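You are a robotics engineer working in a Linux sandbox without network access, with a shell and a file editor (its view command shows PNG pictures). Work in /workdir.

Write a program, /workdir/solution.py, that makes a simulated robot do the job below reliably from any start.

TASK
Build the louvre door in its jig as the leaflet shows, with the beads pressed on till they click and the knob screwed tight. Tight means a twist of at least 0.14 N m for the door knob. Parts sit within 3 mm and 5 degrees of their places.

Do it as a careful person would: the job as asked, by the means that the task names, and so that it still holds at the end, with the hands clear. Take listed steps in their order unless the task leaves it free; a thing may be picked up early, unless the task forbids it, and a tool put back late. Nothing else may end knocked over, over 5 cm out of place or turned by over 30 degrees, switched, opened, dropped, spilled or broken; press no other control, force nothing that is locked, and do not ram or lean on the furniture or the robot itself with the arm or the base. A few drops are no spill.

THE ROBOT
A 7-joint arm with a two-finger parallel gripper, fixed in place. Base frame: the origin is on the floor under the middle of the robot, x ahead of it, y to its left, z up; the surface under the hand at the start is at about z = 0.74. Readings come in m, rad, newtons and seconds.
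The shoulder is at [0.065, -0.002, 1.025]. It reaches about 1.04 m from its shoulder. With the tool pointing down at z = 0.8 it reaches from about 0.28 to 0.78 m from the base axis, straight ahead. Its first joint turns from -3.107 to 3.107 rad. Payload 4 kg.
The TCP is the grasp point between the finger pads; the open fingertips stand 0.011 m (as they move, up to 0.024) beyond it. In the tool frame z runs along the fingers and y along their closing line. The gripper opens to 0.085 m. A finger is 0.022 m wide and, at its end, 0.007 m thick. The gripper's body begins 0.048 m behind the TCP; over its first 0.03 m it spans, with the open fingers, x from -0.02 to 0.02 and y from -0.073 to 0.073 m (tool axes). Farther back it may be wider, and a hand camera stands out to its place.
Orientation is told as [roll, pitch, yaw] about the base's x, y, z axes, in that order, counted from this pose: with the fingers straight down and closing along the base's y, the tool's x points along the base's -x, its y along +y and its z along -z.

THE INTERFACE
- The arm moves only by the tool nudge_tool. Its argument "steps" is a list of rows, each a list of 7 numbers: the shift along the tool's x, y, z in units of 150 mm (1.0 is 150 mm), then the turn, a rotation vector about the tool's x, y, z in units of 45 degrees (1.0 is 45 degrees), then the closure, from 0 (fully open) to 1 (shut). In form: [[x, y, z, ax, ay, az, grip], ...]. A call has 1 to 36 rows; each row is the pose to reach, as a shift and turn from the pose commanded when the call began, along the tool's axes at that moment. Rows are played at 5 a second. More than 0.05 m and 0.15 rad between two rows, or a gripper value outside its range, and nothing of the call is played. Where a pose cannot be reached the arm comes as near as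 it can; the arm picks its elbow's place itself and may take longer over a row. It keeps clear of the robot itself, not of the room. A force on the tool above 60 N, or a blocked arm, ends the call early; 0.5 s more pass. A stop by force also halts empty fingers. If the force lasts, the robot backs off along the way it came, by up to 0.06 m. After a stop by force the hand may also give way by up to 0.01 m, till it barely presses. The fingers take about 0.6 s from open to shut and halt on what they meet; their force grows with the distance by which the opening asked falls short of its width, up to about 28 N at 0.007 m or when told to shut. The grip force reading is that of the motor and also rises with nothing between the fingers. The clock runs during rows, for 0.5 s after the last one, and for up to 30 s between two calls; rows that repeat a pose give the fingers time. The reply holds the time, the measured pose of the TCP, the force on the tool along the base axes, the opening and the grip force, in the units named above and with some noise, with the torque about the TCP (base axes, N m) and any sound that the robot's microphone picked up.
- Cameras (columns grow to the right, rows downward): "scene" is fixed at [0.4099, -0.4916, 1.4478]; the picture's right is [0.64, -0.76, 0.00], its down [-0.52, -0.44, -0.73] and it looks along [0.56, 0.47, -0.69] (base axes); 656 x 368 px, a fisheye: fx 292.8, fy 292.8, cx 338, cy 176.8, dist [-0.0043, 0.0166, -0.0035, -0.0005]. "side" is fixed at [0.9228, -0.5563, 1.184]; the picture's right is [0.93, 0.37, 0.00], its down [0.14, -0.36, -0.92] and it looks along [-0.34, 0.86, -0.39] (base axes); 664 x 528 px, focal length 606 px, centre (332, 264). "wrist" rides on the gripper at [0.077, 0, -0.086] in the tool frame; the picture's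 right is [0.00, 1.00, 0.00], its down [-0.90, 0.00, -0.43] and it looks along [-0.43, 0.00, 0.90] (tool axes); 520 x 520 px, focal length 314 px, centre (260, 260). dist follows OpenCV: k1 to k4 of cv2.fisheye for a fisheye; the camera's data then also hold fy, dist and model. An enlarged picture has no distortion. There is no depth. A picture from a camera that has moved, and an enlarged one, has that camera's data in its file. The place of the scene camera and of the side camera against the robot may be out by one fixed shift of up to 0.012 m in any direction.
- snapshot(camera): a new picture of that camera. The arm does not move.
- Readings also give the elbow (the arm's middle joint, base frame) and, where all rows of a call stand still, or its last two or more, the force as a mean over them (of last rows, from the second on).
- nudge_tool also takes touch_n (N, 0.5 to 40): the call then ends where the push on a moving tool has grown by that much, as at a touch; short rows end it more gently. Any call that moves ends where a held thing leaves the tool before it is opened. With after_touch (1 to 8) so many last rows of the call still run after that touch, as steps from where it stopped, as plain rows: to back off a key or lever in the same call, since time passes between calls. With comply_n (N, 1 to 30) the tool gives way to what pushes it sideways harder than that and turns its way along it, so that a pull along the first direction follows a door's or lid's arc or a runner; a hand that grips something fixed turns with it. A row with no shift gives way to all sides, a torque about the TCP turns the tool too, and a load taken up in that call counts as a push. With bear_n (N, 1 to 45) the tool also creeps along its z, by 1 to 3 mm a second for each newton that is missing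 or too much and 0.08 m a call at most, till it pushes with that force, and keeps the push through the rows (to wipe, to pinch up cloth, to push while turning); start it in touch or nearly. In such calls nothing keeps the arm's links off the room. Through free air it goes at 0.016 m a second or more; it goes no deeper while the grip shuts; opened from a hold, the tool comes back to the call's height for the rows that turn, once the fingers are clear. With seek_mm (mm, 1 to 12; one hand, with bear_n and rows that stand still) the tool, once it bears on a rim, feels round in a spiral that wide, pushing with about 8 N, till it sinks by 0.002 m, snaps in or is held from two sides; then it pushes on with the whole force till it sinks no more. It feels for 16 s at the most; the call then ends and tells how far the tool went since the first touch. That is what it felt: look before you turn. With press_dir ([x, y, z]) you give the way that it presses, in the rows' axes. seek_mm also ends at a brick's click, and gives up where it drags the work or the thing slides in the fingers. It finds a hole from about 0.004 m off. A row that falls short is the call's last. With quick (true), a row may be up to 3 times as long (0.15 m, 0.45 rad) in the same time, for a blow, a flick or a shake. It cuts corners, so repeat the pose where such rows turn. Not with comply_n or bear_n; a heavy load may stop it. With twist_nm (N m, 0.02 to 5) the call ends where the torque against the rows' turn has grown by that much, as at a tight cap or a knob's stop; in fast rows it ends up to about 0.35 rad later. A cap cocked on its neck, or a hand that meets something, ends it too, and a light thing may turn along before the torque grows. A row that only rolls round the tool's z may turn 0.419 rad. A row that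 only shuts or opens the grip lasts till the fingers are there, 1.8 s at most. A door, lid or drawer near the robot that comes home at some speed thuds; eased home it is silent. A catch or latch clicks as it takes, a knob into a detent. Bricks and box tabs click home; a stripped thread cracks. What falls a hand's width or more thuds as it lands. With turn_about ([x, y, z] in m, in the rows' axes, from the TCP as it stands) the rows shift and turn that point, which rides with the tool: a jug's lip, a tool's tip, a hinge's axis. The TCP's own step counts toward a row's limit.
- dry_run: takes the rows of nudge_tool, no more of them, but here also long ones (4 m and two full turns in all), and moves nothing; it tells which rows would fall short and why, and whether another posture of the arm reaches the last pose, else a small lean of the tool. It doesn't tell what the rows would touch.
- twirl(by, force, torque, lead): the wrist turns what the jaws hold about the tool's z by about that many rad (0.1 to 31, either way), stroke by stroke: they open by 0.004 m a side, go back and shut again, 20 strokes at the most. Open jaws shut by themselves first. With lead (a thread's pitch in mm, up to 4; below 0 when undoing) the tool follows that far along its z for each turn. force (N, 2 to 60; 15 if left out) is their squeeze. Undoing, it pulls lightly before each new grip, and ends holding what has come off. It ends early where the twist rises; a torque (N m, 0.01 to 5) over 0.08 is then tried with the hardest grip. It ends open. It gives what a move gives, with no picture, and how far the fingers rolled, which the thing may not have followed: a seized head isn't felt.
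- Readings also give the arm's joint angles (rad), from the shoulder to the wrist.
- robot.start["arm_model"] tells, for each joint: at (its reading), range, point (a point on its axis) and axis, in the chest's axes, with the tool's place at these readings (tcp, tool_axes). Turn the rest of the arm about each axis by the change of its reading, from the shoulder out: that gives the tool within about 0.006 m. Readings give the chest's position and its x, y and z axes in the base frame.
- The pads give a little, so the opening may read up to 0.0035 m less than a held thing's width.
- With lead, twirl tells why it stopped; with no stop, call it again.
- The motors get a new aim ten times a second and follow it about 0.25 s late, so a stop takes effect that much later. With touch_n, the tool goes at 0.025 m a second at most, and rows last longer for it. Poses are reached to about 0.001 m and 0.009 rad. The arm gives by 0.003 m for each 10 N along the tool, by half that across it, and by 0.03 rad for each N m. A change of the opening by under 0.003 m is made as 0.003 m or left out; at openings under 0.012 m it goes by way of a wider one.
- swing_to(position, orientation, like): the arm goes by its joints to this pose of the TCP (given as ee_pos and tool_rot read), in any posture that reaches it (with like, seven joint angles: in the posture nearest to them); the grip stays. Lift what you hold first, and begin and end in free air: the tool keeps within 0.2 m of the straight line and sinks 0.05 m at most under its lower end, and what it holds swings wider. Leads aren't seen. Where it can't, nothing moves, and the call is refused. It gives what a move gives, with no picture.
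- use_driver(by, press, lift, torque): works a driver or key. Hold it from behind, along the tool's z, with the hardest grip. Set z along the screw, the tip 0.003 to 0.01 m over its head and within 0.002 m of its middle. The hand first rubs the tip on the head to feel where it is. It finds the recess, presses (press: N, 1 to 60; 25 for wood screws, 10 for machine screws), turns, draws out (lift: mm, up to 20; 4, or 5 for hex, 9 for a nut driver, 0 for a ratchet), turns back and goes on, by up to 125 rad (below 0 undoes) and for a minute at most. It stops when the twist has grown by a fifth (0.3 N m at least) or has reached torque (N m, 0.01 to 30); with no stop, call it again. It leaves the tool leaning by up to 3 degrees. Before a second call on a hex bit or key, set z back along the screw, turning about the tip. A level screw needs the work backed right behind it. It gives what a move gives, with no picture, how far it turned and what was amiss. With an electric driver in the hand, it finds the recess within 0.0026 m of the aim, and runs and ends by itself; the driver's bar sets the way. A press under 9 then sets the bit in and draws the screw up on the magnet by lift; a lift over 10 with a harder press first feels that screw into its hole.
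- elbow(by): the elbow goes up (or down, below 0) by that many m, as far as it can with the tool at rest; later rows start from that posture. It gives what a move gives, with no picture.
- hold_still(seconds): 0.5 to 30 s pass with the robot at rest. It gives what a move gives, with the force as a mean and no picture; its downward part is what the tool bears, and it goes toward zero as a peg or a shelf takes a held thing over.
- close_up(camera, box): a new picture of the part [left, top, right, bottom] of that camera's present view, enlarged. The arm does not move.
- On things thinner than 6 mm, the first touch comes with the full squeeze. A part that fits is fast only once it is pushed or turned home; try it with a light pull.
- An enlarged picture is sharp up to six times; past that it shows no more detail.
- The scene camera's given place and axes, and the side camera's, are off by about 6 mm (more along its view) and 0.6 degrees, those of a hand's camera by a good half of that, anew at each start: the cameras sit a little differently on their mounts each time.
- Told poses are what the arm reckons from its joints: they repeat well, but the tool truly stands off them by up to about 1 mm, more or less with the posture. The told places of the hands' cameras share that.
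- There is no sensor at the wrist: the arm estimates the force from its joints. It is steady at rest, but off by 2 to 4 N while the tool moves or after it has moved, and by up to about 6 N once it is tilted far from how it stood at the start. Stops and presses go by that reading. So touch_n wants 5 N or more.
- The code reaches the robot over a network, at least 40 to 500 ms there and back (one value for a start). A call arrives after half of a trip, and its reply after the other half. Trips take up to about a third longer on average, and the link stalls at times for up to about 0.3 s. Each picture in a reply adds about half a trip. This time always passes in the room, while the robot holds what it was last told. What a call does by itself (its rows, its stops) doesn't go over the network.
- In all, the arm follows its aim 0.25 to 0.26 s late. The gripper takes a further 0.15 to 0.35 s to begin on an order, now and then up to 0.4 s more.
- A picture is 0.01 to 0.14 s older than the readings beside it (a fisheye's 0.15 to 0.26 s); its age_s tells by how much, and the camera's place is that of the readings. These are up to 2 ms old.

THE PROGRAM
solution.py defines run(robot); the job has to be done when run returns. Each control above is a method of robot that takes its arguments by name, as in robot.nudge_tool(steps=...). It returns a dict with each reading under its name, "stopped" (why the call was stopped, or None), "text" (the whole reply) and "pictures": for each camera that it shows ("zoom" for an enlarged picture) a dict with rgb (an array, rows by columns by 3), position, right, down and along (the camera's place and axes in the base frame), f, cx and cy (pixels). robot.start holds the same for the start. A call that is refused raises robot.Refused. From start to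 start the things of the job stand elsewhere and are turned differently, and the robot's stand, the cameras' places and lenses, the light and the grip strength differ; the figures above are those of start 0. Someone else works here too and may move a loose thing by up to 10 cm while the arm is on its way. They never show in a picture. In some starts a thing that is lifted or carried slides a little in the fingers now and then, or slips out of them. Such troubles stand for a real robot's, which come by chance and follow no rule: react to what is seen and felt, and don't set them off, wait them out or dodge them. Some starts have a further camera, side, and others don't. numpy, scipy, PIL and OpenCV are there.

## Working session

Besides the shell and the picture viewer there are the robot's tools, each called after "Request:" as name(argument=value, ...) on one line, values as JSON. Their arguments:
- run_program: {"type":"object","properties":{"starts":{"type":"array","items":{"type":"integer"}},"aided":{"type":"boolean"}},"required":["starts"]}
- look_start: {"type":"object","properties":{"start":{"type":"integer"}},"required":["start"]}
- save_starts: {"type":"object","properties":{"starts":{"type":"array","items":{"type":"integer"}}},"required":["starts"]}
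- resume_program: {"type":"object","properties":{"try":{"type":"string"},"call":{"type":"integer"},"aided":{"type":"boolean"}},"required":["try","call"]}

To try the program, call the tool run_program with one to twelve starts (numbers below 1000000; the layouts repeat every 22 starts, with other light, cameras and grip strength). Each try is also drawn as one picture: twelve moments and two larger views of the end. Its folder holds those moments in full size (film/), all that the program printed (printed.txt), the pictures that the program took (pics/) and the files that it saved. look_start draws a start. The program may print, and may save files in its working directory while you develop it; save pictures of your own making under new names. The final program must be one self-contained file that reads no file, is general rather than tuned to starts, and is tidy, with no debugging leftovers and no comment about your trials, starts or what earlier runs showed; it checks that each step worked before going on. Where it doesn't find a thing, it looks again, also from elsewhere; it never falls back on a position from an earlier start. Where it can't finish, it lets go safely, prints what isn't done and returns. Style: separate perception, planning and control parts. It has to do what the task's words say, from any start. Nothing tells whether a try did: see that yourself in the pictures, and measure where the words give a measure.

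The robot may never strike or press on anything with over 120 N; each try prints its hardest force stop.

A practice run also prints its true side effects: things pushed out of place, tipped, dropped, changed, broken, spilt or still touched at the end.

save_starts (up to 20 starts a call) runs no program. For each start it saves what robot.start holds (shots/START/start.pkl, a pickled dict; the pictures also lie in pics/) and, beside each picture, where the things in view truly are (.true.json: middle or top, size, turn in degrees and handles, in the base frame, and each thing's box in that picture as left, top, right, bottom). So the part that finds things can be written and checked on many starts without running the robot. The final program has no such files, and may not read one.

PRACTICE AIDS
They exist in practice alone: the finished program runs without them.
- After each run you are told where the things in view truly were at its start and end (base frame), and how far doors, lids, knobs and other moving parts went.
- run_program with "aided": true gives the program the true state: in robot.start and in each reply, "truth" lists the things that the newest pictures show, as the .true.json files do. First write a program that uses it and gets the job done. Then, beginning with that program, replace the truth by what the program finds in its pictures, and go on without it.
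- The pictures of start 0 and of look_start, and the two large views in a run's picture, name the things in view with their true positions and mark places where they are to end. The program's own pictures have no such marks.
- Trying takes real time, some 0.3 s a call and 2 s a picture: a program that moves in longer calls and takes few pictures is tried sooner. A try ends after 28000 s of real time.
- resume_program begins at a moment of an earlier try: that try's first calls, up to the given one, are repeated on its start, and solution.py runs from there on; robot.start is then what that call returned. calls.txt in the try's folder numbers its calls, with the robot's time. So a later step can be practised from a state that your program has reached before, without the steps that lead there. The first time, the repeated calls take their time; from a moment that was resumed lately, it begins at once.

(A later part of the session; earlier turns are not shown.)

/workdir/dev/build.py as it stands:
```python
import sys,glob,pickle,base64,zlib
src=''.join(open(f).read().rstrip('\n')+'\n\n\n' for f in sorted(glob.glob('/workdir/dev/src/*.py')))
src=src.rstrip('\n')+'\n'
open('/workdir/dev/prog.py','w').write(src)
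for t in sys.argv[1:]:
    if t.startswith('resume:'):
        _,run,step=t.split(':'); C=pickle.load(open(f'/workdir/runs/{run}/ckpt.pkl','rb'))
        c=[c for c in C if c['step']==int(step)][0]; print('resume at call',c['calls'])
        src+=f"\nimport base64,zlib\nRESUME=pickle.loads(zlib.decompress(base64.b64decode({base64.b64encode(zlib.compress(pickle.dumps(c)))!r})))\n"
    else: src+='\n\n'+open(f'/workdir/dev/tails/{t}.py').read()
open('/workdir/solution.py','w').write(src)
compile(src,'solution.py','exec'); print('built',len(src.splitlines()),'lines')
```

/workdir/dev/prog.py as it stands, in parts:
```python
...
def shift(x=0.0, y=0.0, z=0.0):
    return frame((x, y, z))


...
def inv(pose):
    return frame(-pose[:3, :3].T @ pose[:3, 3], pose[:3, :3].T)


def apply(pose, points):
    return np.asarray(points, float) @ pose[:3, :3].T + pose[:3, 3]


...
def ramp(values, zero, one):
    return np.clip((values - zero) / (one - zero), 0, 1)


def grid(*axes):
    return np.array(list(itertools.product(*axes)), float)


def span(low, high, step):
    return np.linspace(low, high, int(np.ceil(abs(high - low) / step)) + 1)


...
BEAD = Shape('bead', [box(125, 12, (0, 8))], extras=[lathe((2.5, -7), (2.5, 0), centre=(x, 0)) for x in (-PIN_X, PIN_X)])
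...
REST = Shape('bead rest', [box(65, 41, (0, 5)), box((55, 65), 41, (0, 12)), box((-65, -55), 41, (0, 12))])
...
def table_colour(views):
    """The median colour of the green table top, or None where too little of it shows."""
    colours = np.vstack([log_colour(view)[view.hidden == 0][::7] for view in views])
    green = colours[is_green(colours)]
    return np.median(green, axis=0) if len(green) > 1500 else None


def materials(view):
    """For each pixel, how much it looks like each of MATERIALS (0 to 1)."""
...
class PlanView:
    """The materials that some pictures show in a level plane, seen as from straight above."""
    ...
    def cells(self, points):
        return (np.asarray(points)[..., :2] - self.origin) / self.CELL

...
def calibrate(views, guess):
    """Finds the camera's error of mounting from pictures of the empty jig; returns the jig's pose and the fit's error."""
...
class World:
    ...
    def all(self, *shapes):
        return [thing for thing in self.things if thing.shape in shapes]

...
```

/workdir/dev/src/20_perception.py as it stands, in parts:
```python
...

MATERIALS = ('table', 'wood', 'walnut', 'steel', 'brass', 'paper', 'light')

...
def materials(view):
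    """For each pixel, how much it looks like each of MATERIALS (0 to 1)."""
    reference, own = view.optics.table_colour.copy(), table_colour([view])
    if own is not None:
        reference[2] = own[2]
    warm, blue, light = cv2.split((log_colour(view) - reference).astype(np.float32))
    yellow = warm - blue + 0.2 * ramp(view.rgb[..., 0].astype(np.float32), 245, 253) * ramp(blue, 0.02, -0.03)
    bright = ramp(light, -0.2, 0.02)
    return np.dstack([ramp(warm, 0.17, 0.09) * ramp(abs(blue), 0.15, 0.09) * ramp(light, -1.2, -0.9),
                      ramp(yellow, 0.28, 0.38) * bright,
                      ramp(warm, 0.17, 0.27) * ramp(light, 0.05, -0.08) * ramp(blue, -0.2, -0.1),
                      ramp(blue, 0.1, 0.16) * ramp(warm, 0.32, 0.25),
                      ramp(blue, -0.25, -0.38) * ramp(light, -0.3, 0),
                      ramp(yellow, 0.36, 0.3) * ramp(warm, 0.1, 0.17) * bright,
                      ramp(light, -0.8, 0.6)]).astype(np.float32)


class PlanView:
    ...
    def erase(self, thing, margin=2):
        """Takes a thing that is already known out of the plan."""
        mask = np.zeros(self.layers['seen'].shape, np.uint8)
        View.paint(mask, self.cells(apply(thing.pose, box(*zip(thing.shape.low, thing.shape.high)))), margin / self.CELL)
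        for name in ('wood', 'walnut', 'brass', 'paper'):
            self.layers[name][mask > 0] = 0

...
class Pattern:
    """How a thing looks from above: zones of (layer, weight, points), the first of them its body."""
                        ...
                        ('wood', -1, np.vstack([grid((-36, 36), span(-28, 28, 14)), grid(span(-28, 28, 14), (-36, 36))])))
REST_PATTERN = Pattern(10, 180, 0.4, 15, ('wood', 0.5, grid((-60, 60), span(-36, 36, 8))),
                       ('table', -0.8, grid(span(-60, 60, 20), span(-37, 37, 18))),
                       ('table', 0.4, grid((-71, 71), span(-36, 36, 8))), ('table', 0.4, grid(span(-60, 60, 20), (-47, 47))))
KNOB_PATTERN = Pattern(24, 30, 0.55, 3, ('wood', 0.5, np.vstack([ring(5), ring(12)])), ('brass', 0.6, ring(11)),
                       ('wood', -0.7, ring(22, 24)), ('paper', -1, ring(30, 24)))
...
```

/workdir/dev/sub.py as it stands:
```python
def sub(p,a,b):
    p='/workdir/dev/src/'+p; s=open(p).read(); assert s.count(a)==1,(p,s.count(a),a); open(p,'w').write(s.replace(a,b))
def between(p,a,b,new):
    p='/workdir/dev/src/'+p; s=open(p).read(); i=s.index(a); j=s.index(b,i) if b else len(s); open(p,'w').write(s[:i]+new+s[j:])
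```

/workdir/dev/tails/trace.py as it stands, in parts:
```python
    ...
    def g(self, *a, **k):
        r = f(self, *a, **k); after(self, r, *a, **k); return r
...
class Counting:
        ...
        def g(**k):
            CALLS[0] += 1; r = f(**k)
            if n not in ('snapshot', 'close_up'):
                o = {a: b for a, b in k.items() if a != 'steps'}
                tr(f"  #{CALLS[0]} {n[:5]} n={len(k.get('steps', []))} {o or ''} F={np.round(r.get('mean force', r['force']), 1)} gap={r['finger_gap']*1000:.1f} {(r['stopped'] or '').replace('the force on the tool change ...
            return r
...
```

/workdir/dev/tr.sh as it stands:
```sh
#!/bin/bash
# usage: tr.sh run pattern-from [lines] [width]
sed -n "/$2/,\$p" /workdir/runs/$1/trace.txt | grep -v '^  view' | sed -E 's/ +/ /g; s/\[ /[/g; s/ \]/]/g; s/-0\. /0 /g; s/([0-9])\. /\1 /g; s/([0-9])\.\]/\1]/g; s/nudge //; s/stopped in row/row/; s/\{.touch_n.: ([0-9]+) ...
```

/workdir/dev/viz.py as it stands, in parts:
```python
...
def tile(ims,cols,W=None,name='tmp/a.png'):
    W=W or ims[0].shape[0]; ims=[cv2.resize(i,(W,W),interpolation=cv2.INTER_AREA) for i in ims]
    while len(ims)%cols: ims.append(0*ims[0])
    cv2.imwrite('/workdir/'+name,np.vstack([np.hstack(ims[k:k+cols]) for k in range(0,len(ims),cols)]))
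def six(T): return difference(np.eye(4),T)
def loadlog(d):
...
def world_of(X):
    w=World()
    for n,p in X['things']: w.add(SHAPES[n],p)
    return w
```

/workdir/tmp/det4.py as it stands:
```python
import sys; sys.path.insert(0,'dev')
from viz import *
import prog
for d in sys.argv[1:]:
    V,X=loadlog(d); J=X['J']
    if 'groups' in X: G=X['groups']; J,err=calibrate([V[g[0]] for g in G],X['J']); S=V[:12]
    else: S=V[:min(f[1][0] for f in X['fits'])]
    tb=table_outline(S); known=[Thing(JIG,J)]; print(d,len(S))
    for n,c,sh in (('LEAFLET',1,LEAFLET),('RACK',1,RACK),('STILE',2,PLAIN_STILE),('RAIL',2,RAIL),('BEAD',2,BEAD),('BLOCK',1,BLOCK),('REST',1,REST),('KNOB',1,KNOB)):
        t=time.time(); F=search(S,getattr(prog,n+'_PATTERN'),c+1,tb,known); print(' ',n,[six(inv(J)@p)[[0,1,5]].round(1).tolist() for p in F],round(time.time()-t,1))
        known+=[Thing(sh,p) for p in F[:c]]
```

```bash
cd /workdir && cat dev/sub.py; python3 - <<'E'
import sys; sys.path.insert(0,'dev')
from sub import *
f='20_perception.py'
sub(f,"'paper', 'light')","'paper', 'pine')")
sub(f,"                      ramp(light, -0.8, 0.6)])","                      ramp(blue, -0.15, -0.25) * ramp(warm, 0.1, 0.2)])")
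sub(f,"for name in ('wood', 'walnut', 'brass', 'paper'):","for name in ('wood', 'walnut', 'brass', 'paper', 'pine'):")
between(f,"REST_PATTERN =","KNOB_PATTERN =","""REST_PATTERN = Pattern(10, 180, 0.35, 15, ('pine', 0.5, grid(span(-60, 60, 15), span(-36, 36, 8))),
                       ('pine', 0.5, grid((-61, 61), span(-36, 36, 8))), ('pine', -1, grid((-70, 70), span(-36, 36, 8))),
                       ('table', -0.8, grid(span(-60, 60, 20), span(-37, 37, 18))),
                       ('table', 0.4, grid(span(-60, 60, 20), (-47, 47))))
""")
E
sed -n '/^REST_PATTERN/,/^LEAFLET/p' dev/src/20_perception.py; python3 dev/build.py log trace t1; python3 tmp/det4.py 018_start0 018_start1 018_start7 009_start4 009_start7 009_start15 009_start18 | grep -E "start|REST"
```

```text
def sub(p,a,b):
    p='/workdir/dev/src/'+p; s=open(p).read(); assert s.count(a)==1,(p,s.count(a),a); open(p,'w').write(s.replace(a,b))
def between(p,a,b,new):
    p='/workdir/dev/src/'+p; s=open(p).read(); i=s.index(a); j=s.index(b,i) if b else len(s); open(p,'w').write(s[:i]+new+s[j:])
REST_PATTERN = Pattern(10, 180, 0.35, 15, ('pine', 0.5, grid(span(-60, 60, 15), span(-36, 36, 8))),
                       ('pine', 0.5, grid((-61, 61), span(-36, 36, 8))), ('pine', -1, grid((-70, 70), span(-36, 36, 8))),
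                       ('table', -0.8, grid(span(-60, 60, 20), span(-37, 37, 18))),
                       ('table', 0.4, grid(span(-60, 60, 20), (-47, 47))))
KNOB_PATTERN = Pattern(24, 30, 0.55, 3, ('wood', 0.5, np.vstack([ring(5), ring(12)])), ('brass', 0.6, ring(11)),
                       ('wood', -0.7, ring(22, 24)), ('paper', -1, ring(30, 24)))
LEAFLET_PATTERN = Pattern(0, 360, 0.55, 3, ('paper', 0.8, grid(span(-200, 200, 16), [5])),
built 1487 lines
018_start0 9
  REST [[337.4, 46.5, -178.8]] 0.7
018_start1 12
  REST [[351.7, 44.5, -179.9]] 0.5
018_start7 10
  REST [[337.6, 45.4, 179.1]] 1.1
009_start4 12
  REST [[350.4, 44.6, -179.9]] 0.6
009_start7 12
  REST [[338.3, 46.1, -179.9]] 0.9
009_start15 12
  REST [[337.9, 44.7, -179.8]] 0.7
009_start18 12
  REST [[337.2, 44.2, -179.8]] 0.9
```

```bash
cd /workdir && python3 - <<'E'
import sys; sys.path.insert(0,'dev')
from sub import *
f='20_perception.py'
sub(f,"('pine', 0.5, grid((-61, 61), span(-36, 36, 8))), ('pine', -1, grid((-70, 70), span(-36, 36, 8))),","('pine', 0.7, grid((-63, 63), span(-36, 36, 8))), ('pine', -0.6, grid((-76, -70, 70, 76), span(-36, 36, 8))),")
E
python3 dev/build.py log trace t1; python3 tmp/det4.py 018_start0 018_start1 018_start7 009_start4 009_start7 009_start15 009_start18 | grep -E "start|REST"
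```

```text
built 1487 lines
018_start0 9
  REST [[333.8, 45.8, -179.8], [398.2, 46.6, -178.8]] 0.8
018_start1 12
  REST [[341.7, 44.5, -178.9], [412.7, 45.5, -179.9]] 0.6
018_start7 10
  REST [[335.5, 46.1, -179.9]] 1.0
009_start4 12
  REST [[340.4, 44.6, -179.9]] 0.6
009_start7 12
  REST [[336.1, 46.8, 179.1]] 1.1
009_start15 12
  REST [[339.9, 44.7, -179.8]] 0.7
009_start18 12
  REST [[340.0, 44.2, -177.8]] 1.1
```

```bash
cd /workdir && cat > tmp/rest2.py <<'E'
import sys; sys.path.insert(0,'dev')
from viz import *
ims=[]
for d in sys.argv[1:]:
    V,X=loadlog(d); J=X['J']
    if 'groups' in X: G=X['groups']; J,err=calibrate([V[g[0]] for g in G],X['J']); S=V[:12]
    else: S=V[:min(f[1][0] for f in X['fits'])]
    C=J@shift(345,47,-2)
    plan=PlanView(S,750,C[:2,3]-200,C[:2,3]+200)
    xs,ys=np.meshgrid(np.arange(-120,120,.6),np.arange(120,-120,-.6))
    P=plan.cells(apply(C,np.dstack([xs,ys,0*xs]))).astype(np.float32)
    ims.append((255*np.dstack([cv2.remap(plan.layers[n],P,None,cv2.INTER_LINEAR) for n in ('wood','table','pine')])).astype(np.uint8))
tile(ims,4,300)
E
python3 tmp/rest2.py 018_start0 018_start1 018_start7 009_start4 009_start7 009_start15 009_start18
```

```text
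(no output)
```

View /workdir/tmp/a.png

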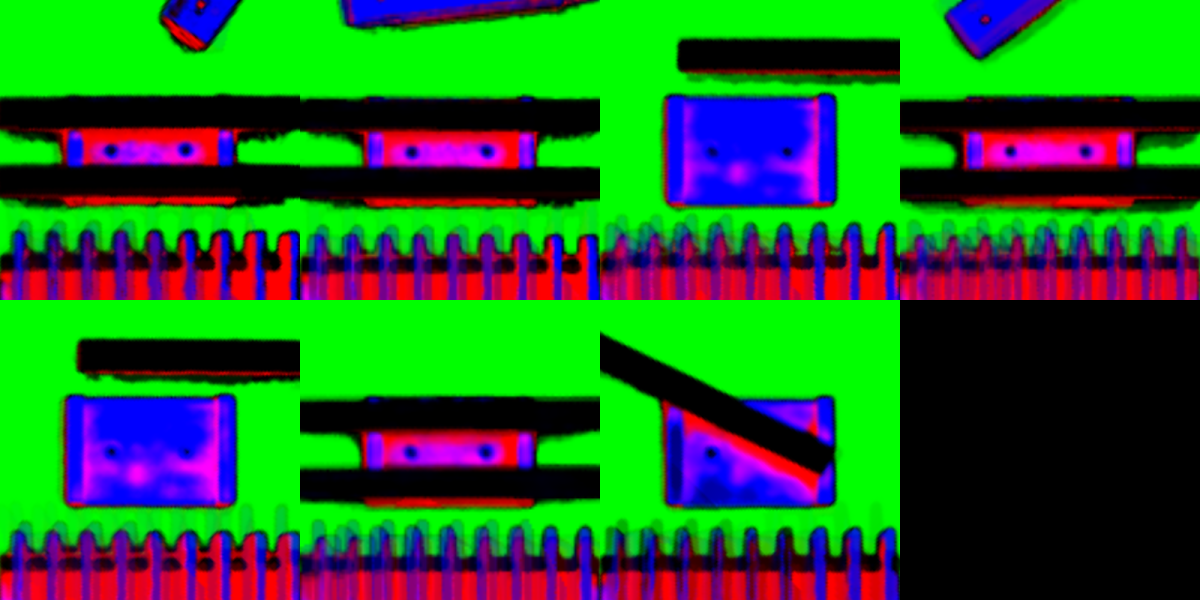

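```bash
cd /workdir && python3 - <<'E'
import sys; sys.path.insert(0,'dev')
from sub import *
f='20_perception.py'
sub(f,"ramp(blue, -0.15, -0.25) * ramp(warm, 0.1, 0.2)])","ramp(yellow, 0.28, 0.38) * np.maximum(bright, ramp(blue, -0.15, -0.25))])")
sub(f,"('pine', 0.7, grid((-63, 63), span(-36, 36, 8))), ('pine', -0.6, grid((-76, -70, 70, 76), span(-36, 36, 8))),","('pine', 0.6, grid((-63, 63), span(-36, 36, 8))), ('pine', -0.6, grid((-71, 71), span(-36, 36, 8))),")
E
python3 dev/build.py log trace t1; python3 tmp/det4.py 018_start0 018_start1 018_start7 009_start4 009_start7 009_start15 009_start18 | grep -E "start|REST"
```

```text
built 1487 lines
018_start0 9
  REST [[345.2, 45.8, -179.8]] 0.9
018_start1 12
  REST [[345.7, 44.5, -179.9], [411.7, 45.5, -179.9]] 0.7
018_start7 10
  REST [[344.0, 46.1, -179.9], [343.9, 92.8, -178.9]] 0.9
009_start4 12
  REST [[344.4, 44.6, -179.9], [356.4, -7.4, 90.0]] 0.6
009_start7 12
  REST [[343.9, 46.1, -179.9], [346.7, 91.3, 179.1]] 1.2
009_start15 12
  REST [[343.9, 44.7, -179.8], [310.0, -7.3, 88.0]] 0.7
009_start18 12
  REST [[343.6, 43.5, -177.8], [294.1, -1.8, 64.5]] 1.0
```

Request:
run_program(starts=[1,0,7,18], aided=true)

```text
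start 1: the program ran to its end; ended at 1139 s after 420 calls; force stops 0; side effects: none; picture: runs/019_start1/film.png
truly, at the start (base frame, m): knob stile middle [0.487, 0.099, 0.761], turned -4.0 degrees; plain stile middle [0.508, 0.179, 0.755], turned -2.0 degrees; door rail middle [0.664, -0.518, 0.755], turned -173.0 degrees; door rail middle [0.521, 0.35, 0.755], turned -84.0 degrees; walnut peg middle [0.587, 0.278, 0.767], turned 180.0 degrees; walnut peg middle [0.587, 0.242, 0.767], turned 180.0 degrees; walnut peg middle [0.623, 0.278, 0.767], turned 180.0 degrees; walnut peg middle [0.623, 0.242, 0.767], turned 180.0 degrees; louvre slat middle [0.39, -0.391, 0.77], turned -90.0 degrees; louvre slat middle [0.39, -0.417, 0.77], turned -90.0 degrees; louvre slat middle [0.39, -0.443, 0.77], turned -90.0 degrees; louvre slat middle [0.39, -0.469, 0.77], turned -90.0 degrees; louvre slat middle [0.39, -0.495, 0.77], turned -90.0 degrees; louvre slat middle [0.39, -0.521, 0.77], turned -90.0 degrees; louvre slat middle [0.39, -0.547, 0.77], turned -90.0 degrees; louvre slat middle [0.39, -0.573, 0.77], turned -90.0 degrees
truly, at the end (base frame, m): knob stile middle [0.397, -0.15, 0.773], turned -90.0 degrees; plain stile middle [0.573, -0.15, 0.767], turned -90.0 degrees; door rail middle [0.485, -0.298, 0.767], turned -90.0 degrees; door rail middle [0.486, -0.003, 0.767], turned -90.0 degrees; walnut peg middle [0.573, -0.003, 0.773], turned 135.0 degrees; walnut peg middle [0.397, -0.003, 0.773], turned 135.0 degrees; walnut peg middle [0.573, -0.297, 0.773], turned 91.0 degrees; walnut peg middle [0.397, -0.297, 0.773], turned 97.0 degrees; louvre slat middle [0.485, -0.043, 0.768], turned -90.0 degrees; louvre slat middle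 [0.485, -0.069, 0.768], turned -90.0 degrees; louvre slat middle [0.485, -0.095, 0.768], turned -90.0 degrees; louvre slat middle [0.485, -0.121, 0.768], turned -90.0 degrees; louvre slat middle [0.485, -0.147, 0.768], turned -90.0 degrees; louvre slat middle [0.485, -0.173, 0.768], turned -90.0 degrees; louvre slat middle [0.485, -0.199, 0.768], turned -90.0 degrees; louvre slat middle [0.485, -0.225, 0.768], turned -90.0 degrees
the bead is not to be seen
the bead is not to be seen
the bead is not to be seen
the bead is not to be seen
the bead is not to be seen
the bead is not to be seen
92, 2.133, -0.922, 0.935, -2.892]
elbow: [0.337, 0.089, 1.3289]
chest position: [-0.0001, 0.0, 1.0249]
chest axes: [[1.0, 0.0, 0.0], [0.0, 1.0, 0.0], [0.0, 0.0, 1.0]]
fingers rolled: 16.057
strokes: 6 [  1.94   0.57   3.71   1.92  -0.65 159.12]
1, 2.126, -0.913, 0.935, -2.918]
elbow: [0.3388, 0.0941, 1.326]
chest position: [-0.0001, 0.0, 1.0249]
chest axes: [[1.0, 0.0, 0.0], [0.0, 1.0, 0.0], [0.0, 0.0, 1.0]]
fingers rolled: 12.566
strokes: 5 [  2.24   0.09   3.59   1.56   0.67 158.6 ]
49]
chest position: [-0.0001, 0.0, 1.0249]
chest axes: [[1.0, 0.0, 0.0], [0.0, 1.0, 0.0], [0.0, 0.0, 1.0]]
fingers rolled: 8.762
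strokes: 5
stopped: the twist at the wrist rose to the torque asked for [   0.51    2.48    2.99   -1.4     0.03 -115.75]

start 0: the program ran to its end; ended at 1068 s after 428 calls; force stops 0; side effects: none; picture: runs/019_start0/film.png
truly, at the start (base frame, m): knob stile middle [0.353, 0.497, 0.761], turned 46.0 degrees; plain stile middle [0.311, 0.555, 0.755], turned 42.0 degrees; door rail middle [0.985, 0.164, 0.755], turned 101.0 degrees; door rail middle [0.16, 0.702, 0.755], turned -37.0 degrees; walnut peg middle [0.289, 0.682, 0.767], turned -135.0 degrees; walnut peg middle [0.315, 0.657, 0.767], turned -135.0 degrees; walnut peg middle [0.315, 0.708, 0.767], turned -135.0 degrees; walnut peg middle [0.34, 0.682, 0.767], turned -135.0 degrees; louvre slat middle [0.623, 0.07, 0.77], turned -45.0 degrees; louvre slat middle [0.641, 0.052, 0.77], turned -45.0 degrees; louvre slat middle [0.66, 0.033, 0.77], turned -45.0 degrees; louvre slat middle [0.678, 0.015, 0.77], turned -45.0 degrees; louvre slat middle [0.697, -0.003, 0.77], turned -45.0 degrees; louvre slat middle [0.715, -0.022, 0.77], turned -45.0 degrees; louvre slat middle [0.733, -0.04, 0.77], turned -45.0 degrees; louvre slat middle [0.752, -0.059, 0.77], turned -45.0 degrees
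truly, at the end (base frame, m): knob stile middle [0.457, 0.245, 0.773], turned -45.0 degrees; plain stile middle [0.582, 0.37, 0.767], turned -45.0 degrees; door rail middle [0.624, 0.204, 0.767], turned 135.0 degrees; door rail middle [0.416, 0.412, 0.767], turned -45.0 degrees; walnut peg middle [0.478, 0.474, 0.773], turned 180.0 degrees; walnut peg middle [0.353, 0.35, 0.773], turned 180.0 degrees; walnut peg middle [0.686, 0.266, 0.773], turned -180.0 degrees; walnut peg middle [0.562, 0.141, 0.773], turned 130.0 degrees; louvre slat middle [0.445, 0.383, 0.768], turned -45.0 degrees; louvre slat middle [0.463, 0.365, 0.768], turned -45.0 degrees; louvre slat middle [0.481, 0.346, 0.768], turned -45.0 degrees; louvre slat middle [0.5, 0.328, 0.768], turned -45.0 degrees; louvre slat middle [0.518, 0.31, 0.768], turned -45.0 degrees; louvre slat middle [0.536, 0.291, 0.768], turned -45.0 degrees; louvre slat middle [0.554, 0.272, 0.768], turned -45.0 degrees; louvre slat middle [0.573, 0.254, 0.768], turned -45.0 degrees
the knob stile is no longer where it was
the bead is not to be seen
the bead is not to be seen
the bead is not to be seen
the bead is not to be seen
the bead is not to be seen
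the bead is not to be seen
 1.813, -0.81, 0.984, -3.054]
elbow: [0.1919, 0.2779, 1.312]
chest position: [-0.0001, 0.0002, 1.0247]
chest axes: [[1.0, 0.0, 0.0], [0.0, 1.0, 0.0], [0.0, 0.0, 1.0]]
fingers rolled: 16.581
strokes: 6 [  1.31   1.29   1.58   0.64  -0.21 129.76]
 1.824, -0.745, 0.915, -2.925]
elbow: [0.2029, 0.254, 1.328]
chest position: [-0.0001, 0.0002, 1.0247]
chest axes: [[1.0, 0.0, 0.0], [0.0, 1.0, 0.0], [0.0, 0.0, 1.0]]
fingers rolled: 12.392
strokes: 5 [  0.97   1.63   0.01   0.81  -1.49 139.8 ]

chest position: [-0.0001, 0.0002, 1.0247]
chest axes: [[1.0, 0.0, 0.0], [0.0, 1.0, 0.0], [0.0, 0.0, 1.0]]
fingers rolled: 8.308
strokes: 5
stopped: the twist at the wrist rose to the torque asked for [  -0.59    2.1    -1.76    0.33    0.93 -117.44]

start 7: the program ran to its end; ended at 1229 s after 455 calls; force stops 0; side effects: none; picture: runs/019_start7/film.png
truly, at the start (base frame, m): knob stile middle [0.37, 0.437, 0.761], turned -139.0 degrees; plain stile middle [0.288, 0.465, 0.755], turned 45.0 degrees; door rail middle [0.944, 0.129, 0.755], turned 56.0 degrees; door rail middle [0.16, 0.57, 0.755], turned -124.0 degrees; walnut peg middle [0.289, 0.612, 0.767], turned -135.0 degrees; walnut peg middle [0.315, 0.586, 0.767], turned -135.0 degrees; walnut peg middle [0.315, 0.637, 0.767], turned -135.0 degrees; walnut peg middle [0.34, 0.612, 0.767], turned -135.0 degrees; louvre slat middle [0.623, -0.001, 0.77], turned -45.0 degrees; louvre slat middle [0.641, -0.019, 0.77], turned -45.0 degrees; louvre slat middle [0.66, -0.037, 0.77], turned -45.0 degrees; louvre slat middle [0.678, -0.056, 0.77], turned -45.0 degrees; louvre slat middle [0.697, -0.074, 0.77], turned -45.0 degrees; louvre slat middle [0.715, -0.092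, 0.77], turned -45.0 degrees; louvre slat middle [0.733, -0.111, 0.77], turned -45.0 degrees; louvre slat middle [0.752, -0.129, 0.77], turned -45.0 degrees
truly, at the end (base frame, m): knob stile middle [0.457, 0.175, 0.773], turned -45.0 degrees; plain stile middle [0.582, 0.299, 0.767], turned -45.0 degrees; door rail middle [0.623, 0.132, 0.767], turned 135.0 degrees; door rail middle [0.415, 0.341, 0.767], turned 135.0 degrees; walnut peg middle [0.478, 0.403, 0.773], turned -180.0 degrees; walnut peg middle [0.353, 0.278, 0.773], turned -134.0 degrees; walnut peg middle [0.686, 0.195, 0.773], turned 134.0 degrees; walnut peg middle [0.561, 0.071, 0.773], turned 180.0 degrees; louvre slat middle [0.444, 0.312, 0.768], turned -45.0 degrees; louvre slat middle [0.463, 0.294, 0.768], turned -45.0 degrees; louvre slat middle [0.481, 0.275, 0.768], turned -45.0 degrees; louvre slat middle [0.499, 0.257, 0.768], turned -45.0 degrees; louvre slat middle [0.518, 0.238, 0.768], turned -45.0 degrees; louvre slat middle [0.536, 0.22, 0.768], turned -45.0 degrees; louvre slat middle [0.555, 0.202, 0.768], turned -45.0 degrees; louvre slat middle [0.573, 0.183, 0.768], turned -45.0 degrees
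the slat does not go home
the slat does not go home
no way to take the slat
no way to take the slat
no way to take the slat
no way to take the slat
the fingers have missed the bead
the fingers have missed the bead
bead 8.081310243046346
bead 3.1267742584440157
the bead is not to be seen
the bead is not to be seen
the bead is not to be seen
6, 1.93, -0.768, 0.899, -3.067]
elbow: [0.2129, 0.236, 1.3381]
chest position: [-0.0, -0.0001, 1.0246]
chest axes: [[1.0, 0.0, 0.0], [0.0, 1.0, 0.0], [0.0, 0.0, 1.0]]
fingers rolled: 16.755
strokes: 6 [  1.62  -0.77   7.02  -0.86  -0.49 120.26]
4, 1.918, -0.784, 0.927, -3.072]
elbow: [0.21, 0.2499, 1.3281]
chest position: [-0.0, -0.0001, 1.0246]
chest axes: [[1.0, 0.0, 0.0], [0.0, 1.0, 0.0], [0.0, 0.0, 1.0]]
fingers rolled: 12.566
strokes: 5 [  1.47  -2.34   5.39  -0.19   0.98 119.77]
]
chest position: [-0.0, -0.0001, 1.0246]
chest axes: [[1.0, 0.0, 0.0], [0.0, 1.0, 0.0], [0.0, 0.0, 1.0]]
fingers rolled: 11.903
strokes: 6
stopped: the twist at the wrist rose to the torque asked for [   1.31    0.77    4.6    -0.05   -0.74 -173.69]

start 18: the program ran to its end; ended at 176 s after 72 calls; force stops 0; side effects: ld stile1 is still touched; picture: runs/019_start18/film.png
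truly, at the start (base frame, m): knob stile middle [0.332, 0.48, 0.761], turned 44.0 degrees; plain stile middle [0.281, 0.523, 0.755], turned 45.0 degrees; door rail middle [0.967, 0.168, 0.755], turned 39.0 degrees; door rail middle [0.192, 0.568, 0.755], turned -64.0 degrees; walnut peg middle [0.289, 0.682, 0.767], turned -135.0 degrees; walnut peg middle [0.315, 0.657, 0.767], turned -135.0 degrees; walnut peg middle [0.315, 0.708, 0.767], turned -135.0 degrees; walnut peg middle [0.34, 0.682, 0.767], turned -135.0 degrees; louvre slat middle [0.623, 0.07, 0.77], turned -45.0 degrees; louvre slat middle [0.641, 0.052, 0.77], turned -45.0 degrees; louvre slat middle [0.66, 0.033, 0.77], turned -45.0 degrees; louvre slat middle [0.678, 0.015, 0.77], turned -45.0 degrees; louvre slat middle [0.697, -0.004, 0.77], turned -45.0 degrees; louvre slat middle [0.715, -0.022, 0.77], turned -45.0 degrees; louvre slat middle [0.733, -0.04, 0.77], turned -45.0 degrees; louvre slat middle [0.752, -0.059, 0.77], turned -45.0 degrees
truly, at the end (base frame, m): knob stile middle [0.407, 0.503, 0.761], turned 45.0 degrees; plain stile middle [0.583, 0.37, 0.774], turned -45.0 degrees; door rail middle [0.967, 0.168, 0.755], turned 39.0 degrees; door rail middle [0.192, 0.568, 0.755], turned -64.0 degrees; walnut peg middle [0.289, 0.682, 0.767], turned -135.0 degrees; walnut peg middle [0.315, 0.657, 0.767], turned -135.0 degrees; walnut peg middle [0.315, 0.708, 0.767], turned -135.0 degrees; walnut peg middle [0.34, 0.682, 0.767], turned -135.0 degrees; louvre slat middle [0.623, 0.07, 0.77], turned -45.0 degrees; louvre slat middle [0.641, 0.052, 0.77], turned -45.0 degrees; louvre slat middle [0.66, 0.033, 0.77], turned -45.0 degrees; louvre slat middle [0.678, 0.015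, 0.77], turned -45.0 degrees; louvre slat middle [0.697, -0.004, 0.77], turned -45.0 degrees; louvre slat middle [0.715, -0.022, 0.77], turned -45.0 degrees; louvre slat middle [0.733, -0.04, 0.77], turned -45.0 degrees; louvre slat middle [0.752, -0.059, 0.77], turned -45.0 degrees
the knob stile is no longer where it was
something is in the way at the plain stile
the stile does not go down
Traceback (most recent call last):
  File "solution.py", line 1480, in run
    tr(f'== {k} {f.__name__} {a}'); f(*a); break
                                    ~^^^^
  File "solution.py", line 1282, in stile
    raise Setback('the stile does not go down')
<run_path>.Setback: the stile does not go down
```

View /workdir/runs/019_start1/film.png

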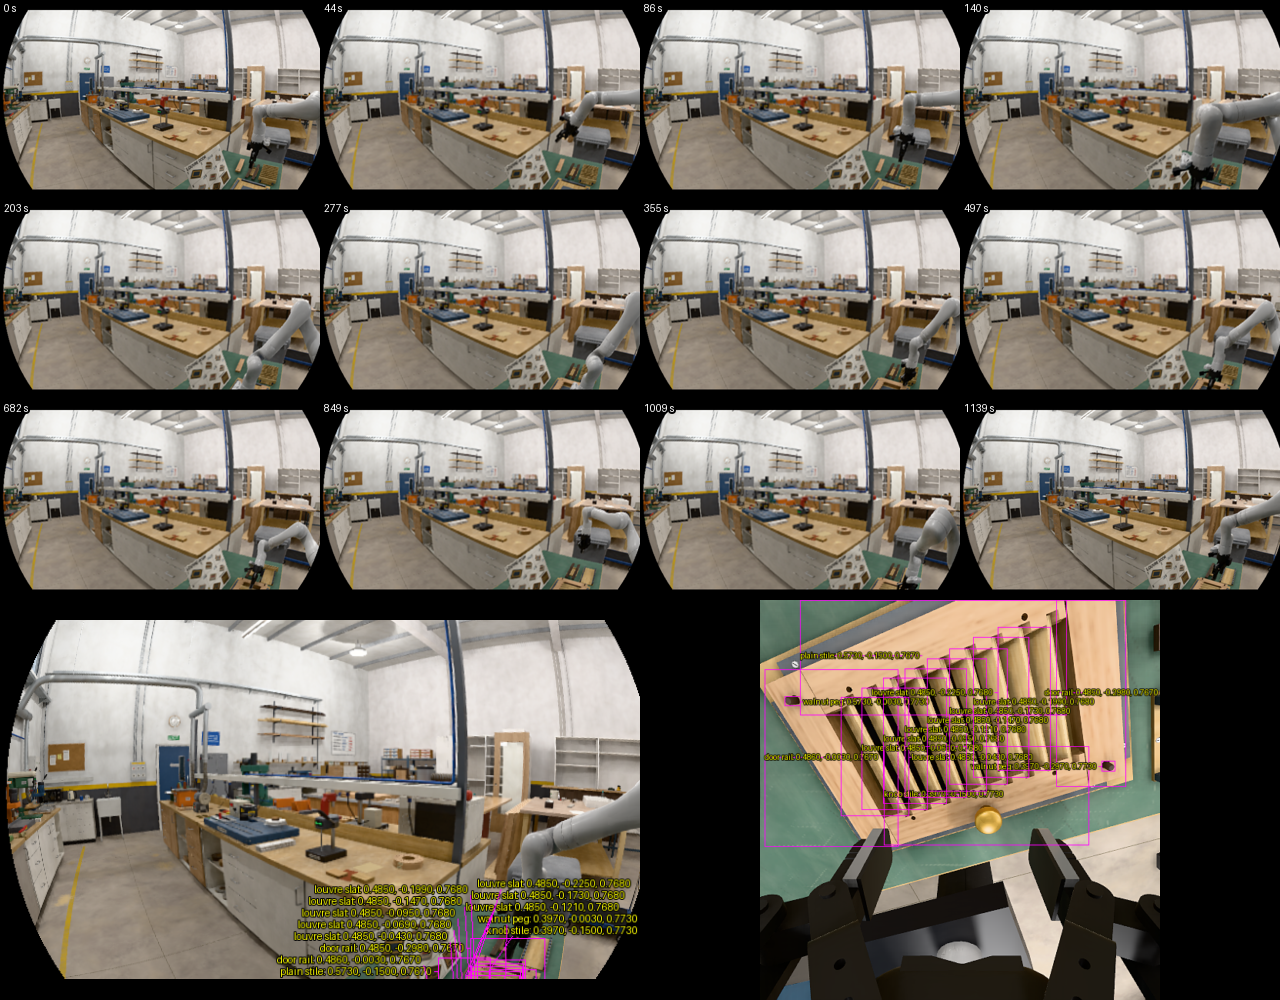

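```bash
cd /workdir && dev/tr.sh 019_start1 '== 17' 200 200 | grep -E "fit|==|!!" | head -24; dev/tr.sh 019_start1 '== 19' 60 260
```

```text
== 17 bead ['plain stile']
!! the bead is not to be seen
== 17 bead ['plain stile']
!! the bead is not to be seen
== 17 bead ['plain stile']
!! the bead is not to be seen
== 18 bead ['knob stile']
!! the bead is not to be seen
== 18 bead ['knob stile']
!! the bead is not to be seen
== 18 bead ['knob stile']
!! the bead is not to be seen
== 19 knob []
 fit80 knob v[102] d=[-0.81 -2.67 0 0 0 11.21] sup=0.84/0.00 n=26
 fit81 knob v[102] d=[-4.73 -2.77 0 0 0 3.58] sup=0.87/0.00 n=26
 fit82 knob v[102] d=[-0.74 -6.79 0 0 0 -3.86] sup=0.86/0.00 n=26
 fit83 knob v[102] d=[3.26 -2.78 0 0 0 4.42] sup=0.87/0.00 n=26
 fit84 knob v[102] d=[-0.74 1.21 0 0 0 -4.22] sup=0.86/0.00 n=26
 fit85 knob v[103, 104] d=[-0.21 -0.17 -0.13 0 0.01 -0] sup=0.87/0.00 n=180
 fit86 knob v[105] d=[-5.17 -1.21 0 0 0 -0.01] sup=0.45/0.00 n=31
 fit87 knob v[105] d=[-7.25 0.26 0 0 0 9.69] sup=0.69/0.00 n=31
 fit88 knob v[105] d=[-3.28 -3.71 0 0 0 -9.45] sup=0.61/0.00 n=31
 fit89 knob v[105] d=[-1.17 -1.22 0 0 0 0.02] sup=0.45/0.00 n=31
 fit90 knob v[105] d=[-5.17 2.78 0 0 0 0.02] sup=0.45/0.00 n=31
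== 19 knob []
 #383 n=17 F=[-0.1 1 -1.7] gap=0.0 | err=[0.1 -0.1 -1 0 -0.3 0.3]
 fit80 knob v[102] d=[-0.81 -2.67 0 0 0 11.21] sup=0.84/0.00 n=26
 fit81 knob v[102] d=[-4.73 -2.77 0 0 0 3.58] sup=0.87/0.00 n=26
 fit82 knob v[102] d=[-0.74 -6.79 0 0 0 -3.86] sup=0.86/0.00 n=26
 fit83 knob v[102] d=[3.26 -2.78 0 0 0 4.42] sup=0.87/0.00 n=26
 fit84 knob v[102] d=[-0.74 1.21 0 0 0 -4.22] sup=0.86/0.00 n=26
 #385 n=4 F=[-0.2 1 -1.5] gap=51.6 | err=[0 0 -0.8 0 -0.2 0.3]
 #386 n=11 F=[0.4 2 -3] gap=51.6 | err=[0.5 0.1 -0.6 -0.1 0.1 0.4]
 fit85 knob v[103, 104] d=[-0.21 -0.17 -0.13 0 0.01 -0] sup=0.87/0.00 n=180
 #389 n=13 T9 F=[0.4 0.7 -1.6] gap=51.6 | err=[0.7 -0.4 -0.2 0.1 0.2 -0]
 #390 n=4 F=[0.2 1.1 -1.8] gap=31.2 | err=[0.6 -0.5 -0.1 0.1 0.2 -0]
 #391 n=5 F=[-0.4 -0.3 -2] gap=31.2 | err=[0.5 -0.5 -0.1 0.1 0.2 -0] part=[261.8 297.4 17.8]
 #392 n=28 F=[1.1 1.6 -2.9] gap=31.2 | err=[0.4 0 -0.1 0 -0.1 -0.1] part=[-516.1 115.4 12.8]
 #393 n=22 T6 F=[0.9 0.7 -2.2] gap=31.2 row 12: TOUCH' | err=[18.2 0.3 -30 0.1 0.2 -0.1] part=[-516.3 116.2 -12.3]
 #394 n=4 F=[1 0.9 -2.2] gap=49.2 | err=[0.7 0.2 0.4 0.1 0.2 -0]
 #395 n=7 F=[1 1.4 -1.6] gap=49.2 | err=[0.1 -0.3 0 0 0.3 0]
 #396 n=9 F=[1.6 1 -2] gap=49.2 | err=[0.2 0 -0.1 0.3 -0.1 -0.2]
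 fit86 knob v[105] d=[-5.17 -1.21 0 0 0 -0.01] sup=0.45/0.00 n=31
 fit87 knob v[105] d=[-7.25 0.26 0 0 0 9.69] sup=0.69/0.00 n=31
 fit88 knob v[105] d=[-3.28 -3.71 0 0 0 -9.45] sup=0.61/0.00 n=31
 fit89 knob v[105] d=[-1.17 -1.22 0 0 0 0.02] sup=0.45/0.00 n=31
 fit90 knob v[105] d=[-5.17 2.78 0 0 0 0.02] sup=0.45/0.00 n=31
 #398 n=4 F=[1.6 1 -2] gap=52.3 | err=[0.3 0.1 -0.2 0.2 0 -0.1]
 #399 n=7 F=[-0.1 0.8 -2.5] gap=52.3 | err=[-0.2 0 0.3 0.2 0 0.1]
 fit91 knob v[106, 107] d=[-0.24 -0.43 -0.07 0 -0.01 -0] sup=0.63/0.00 n=188
 #402 n=11 T9 F=[0.4 0.8 -0.5] gap=52.3 | err=[0.4 -0.1 0.3 -0.3 0 0]
 #403 n=4 F=[0.3 0.8 -0.4] gap=31.7 | err=[0.5 -0.1 -0.1 -0.3 0 0]
 #404 n=5 F=[-1 1.2 -3.4] gap=31.7 | err=[0.5 -0.3 -0.1 -0.3 0 0] part=[-515.9 116.3 17.6]
 #405 n=20 F=[0 0.6 -2.8] gap=31.7 | err=[-0.9 -0.1 -1 0 -0.1 0] part=[-0.7 -102.2 65.2]
 #406 n=3 F=[-0.5 1.1 -2.1] gap=31.7 | err=[0.2 -0.1 0.1 0 -0.1 0] part=[0.1 -101.4 64.1]
 fit92 knob v[108, 109] d=[-0.95 -0.08 -1.92 0.01 -0.84 0] sup=0.97/0.00 n=124
 #409 n=21 T7 F=[1.1 0.9 -1.9] gap=31.7 row 18: TOUCH' | err=[-0.3 0 -9.4 0 0.4 0.1] part=[0.1 -101.4 33.7]
 #410 twirl n=0 {'by': 31, 'force': 25, 'torque': 0.2, 'lead': 1} F=[0.8 2.8 -2.7] gap=46.3 
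 #412 twirl n=0 {'by': 31, 'force': 25, 'torque': 0.2, 'lead': 1} F=[0 2.2 -2.8] gap=47.3 
 #414 twirl n=0 {'by': 31, 'force': 25, 'torque': 0.2, 'lead': 1} F=[1 0.7 -2.1] gap=47.3 the twist at the wrist rose to the torque asked for 
 #416 n=4 F=[1 0.5 -2.2] gap=72.5 | err=[0 0 0 0 0 0]
 #417 n=7 F=[0.5 1.9 -4.5] gap=72.5 | err=[0.4 0 -0.2 0 0 0]
 #418 n=21 F=[0.3 1.8 -2.2] gap=72.5 
 #419 n=5 F=[-0.4 2 -1.9] gap=72.5 | err=[-0.6 -0.1 0 -0.2 0 -0.1]
```

```bash
cd /workdir && sed -n '/== 17/,/== 18/p' runs/019_start1/trace.txt | grep view | head -4; cat > tmp/b1.py <<'E'
import sys; sys.path.insert(0,'dev')
from viz import *
V,X=loadlog(sys.argv[1]); w=world_of(X); J=X['J']
for t in w.all(BEAD,REST): print(t.shape.name,six(inv(J)@t.pose))
ims=[]
for k in map(int,sys.argv[2:]):
    v=V[k]; m=materials(v); ims+= [v.rgb[...,::-1].copy(),(255*m[...,[1,0,2]]).astype(np.uint8)]
    print(table_colour([v]),V.optics.table_colour)
tile(ims,4,400)
E
python3 tmp/b1.py 019_start1 78 79 80 81
```

```text
  view 78 q=[-0.8  0.9  0.   0.7 -0.   1.5  0. ]
  view 79 q=[-0.8  0.7  0.   0.8 -0.   1.5  0. ]
  view 80 q=[-0.9  1.  -0.1  0.6  0.1  1.6  1. ]
  view 81 q=[-0.8  0.7  0.2  0.8 -0.1  1.5 -1. ]
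bead [ 345.52   19.7    -0.34    0.01   -0.01 -179.88]
bead [ 345.48   74.7    -0.35    0.01   -0.01 -179.88]
bead rest [ 345.5    44.7   -12.35    0.01   -0.01 -179.88]
[-0.26 -0.13  4.99] [-0.26 -0.14  4.87]
[-0.26 -0.13  4.99] [-0.26 -0.14  4.87]
[-0.26 -0.13  4.96] [-0.26 -0.14  4.87]
[-0.26 -0.14  4.93] [-0.26 -0.14  4.87]
```

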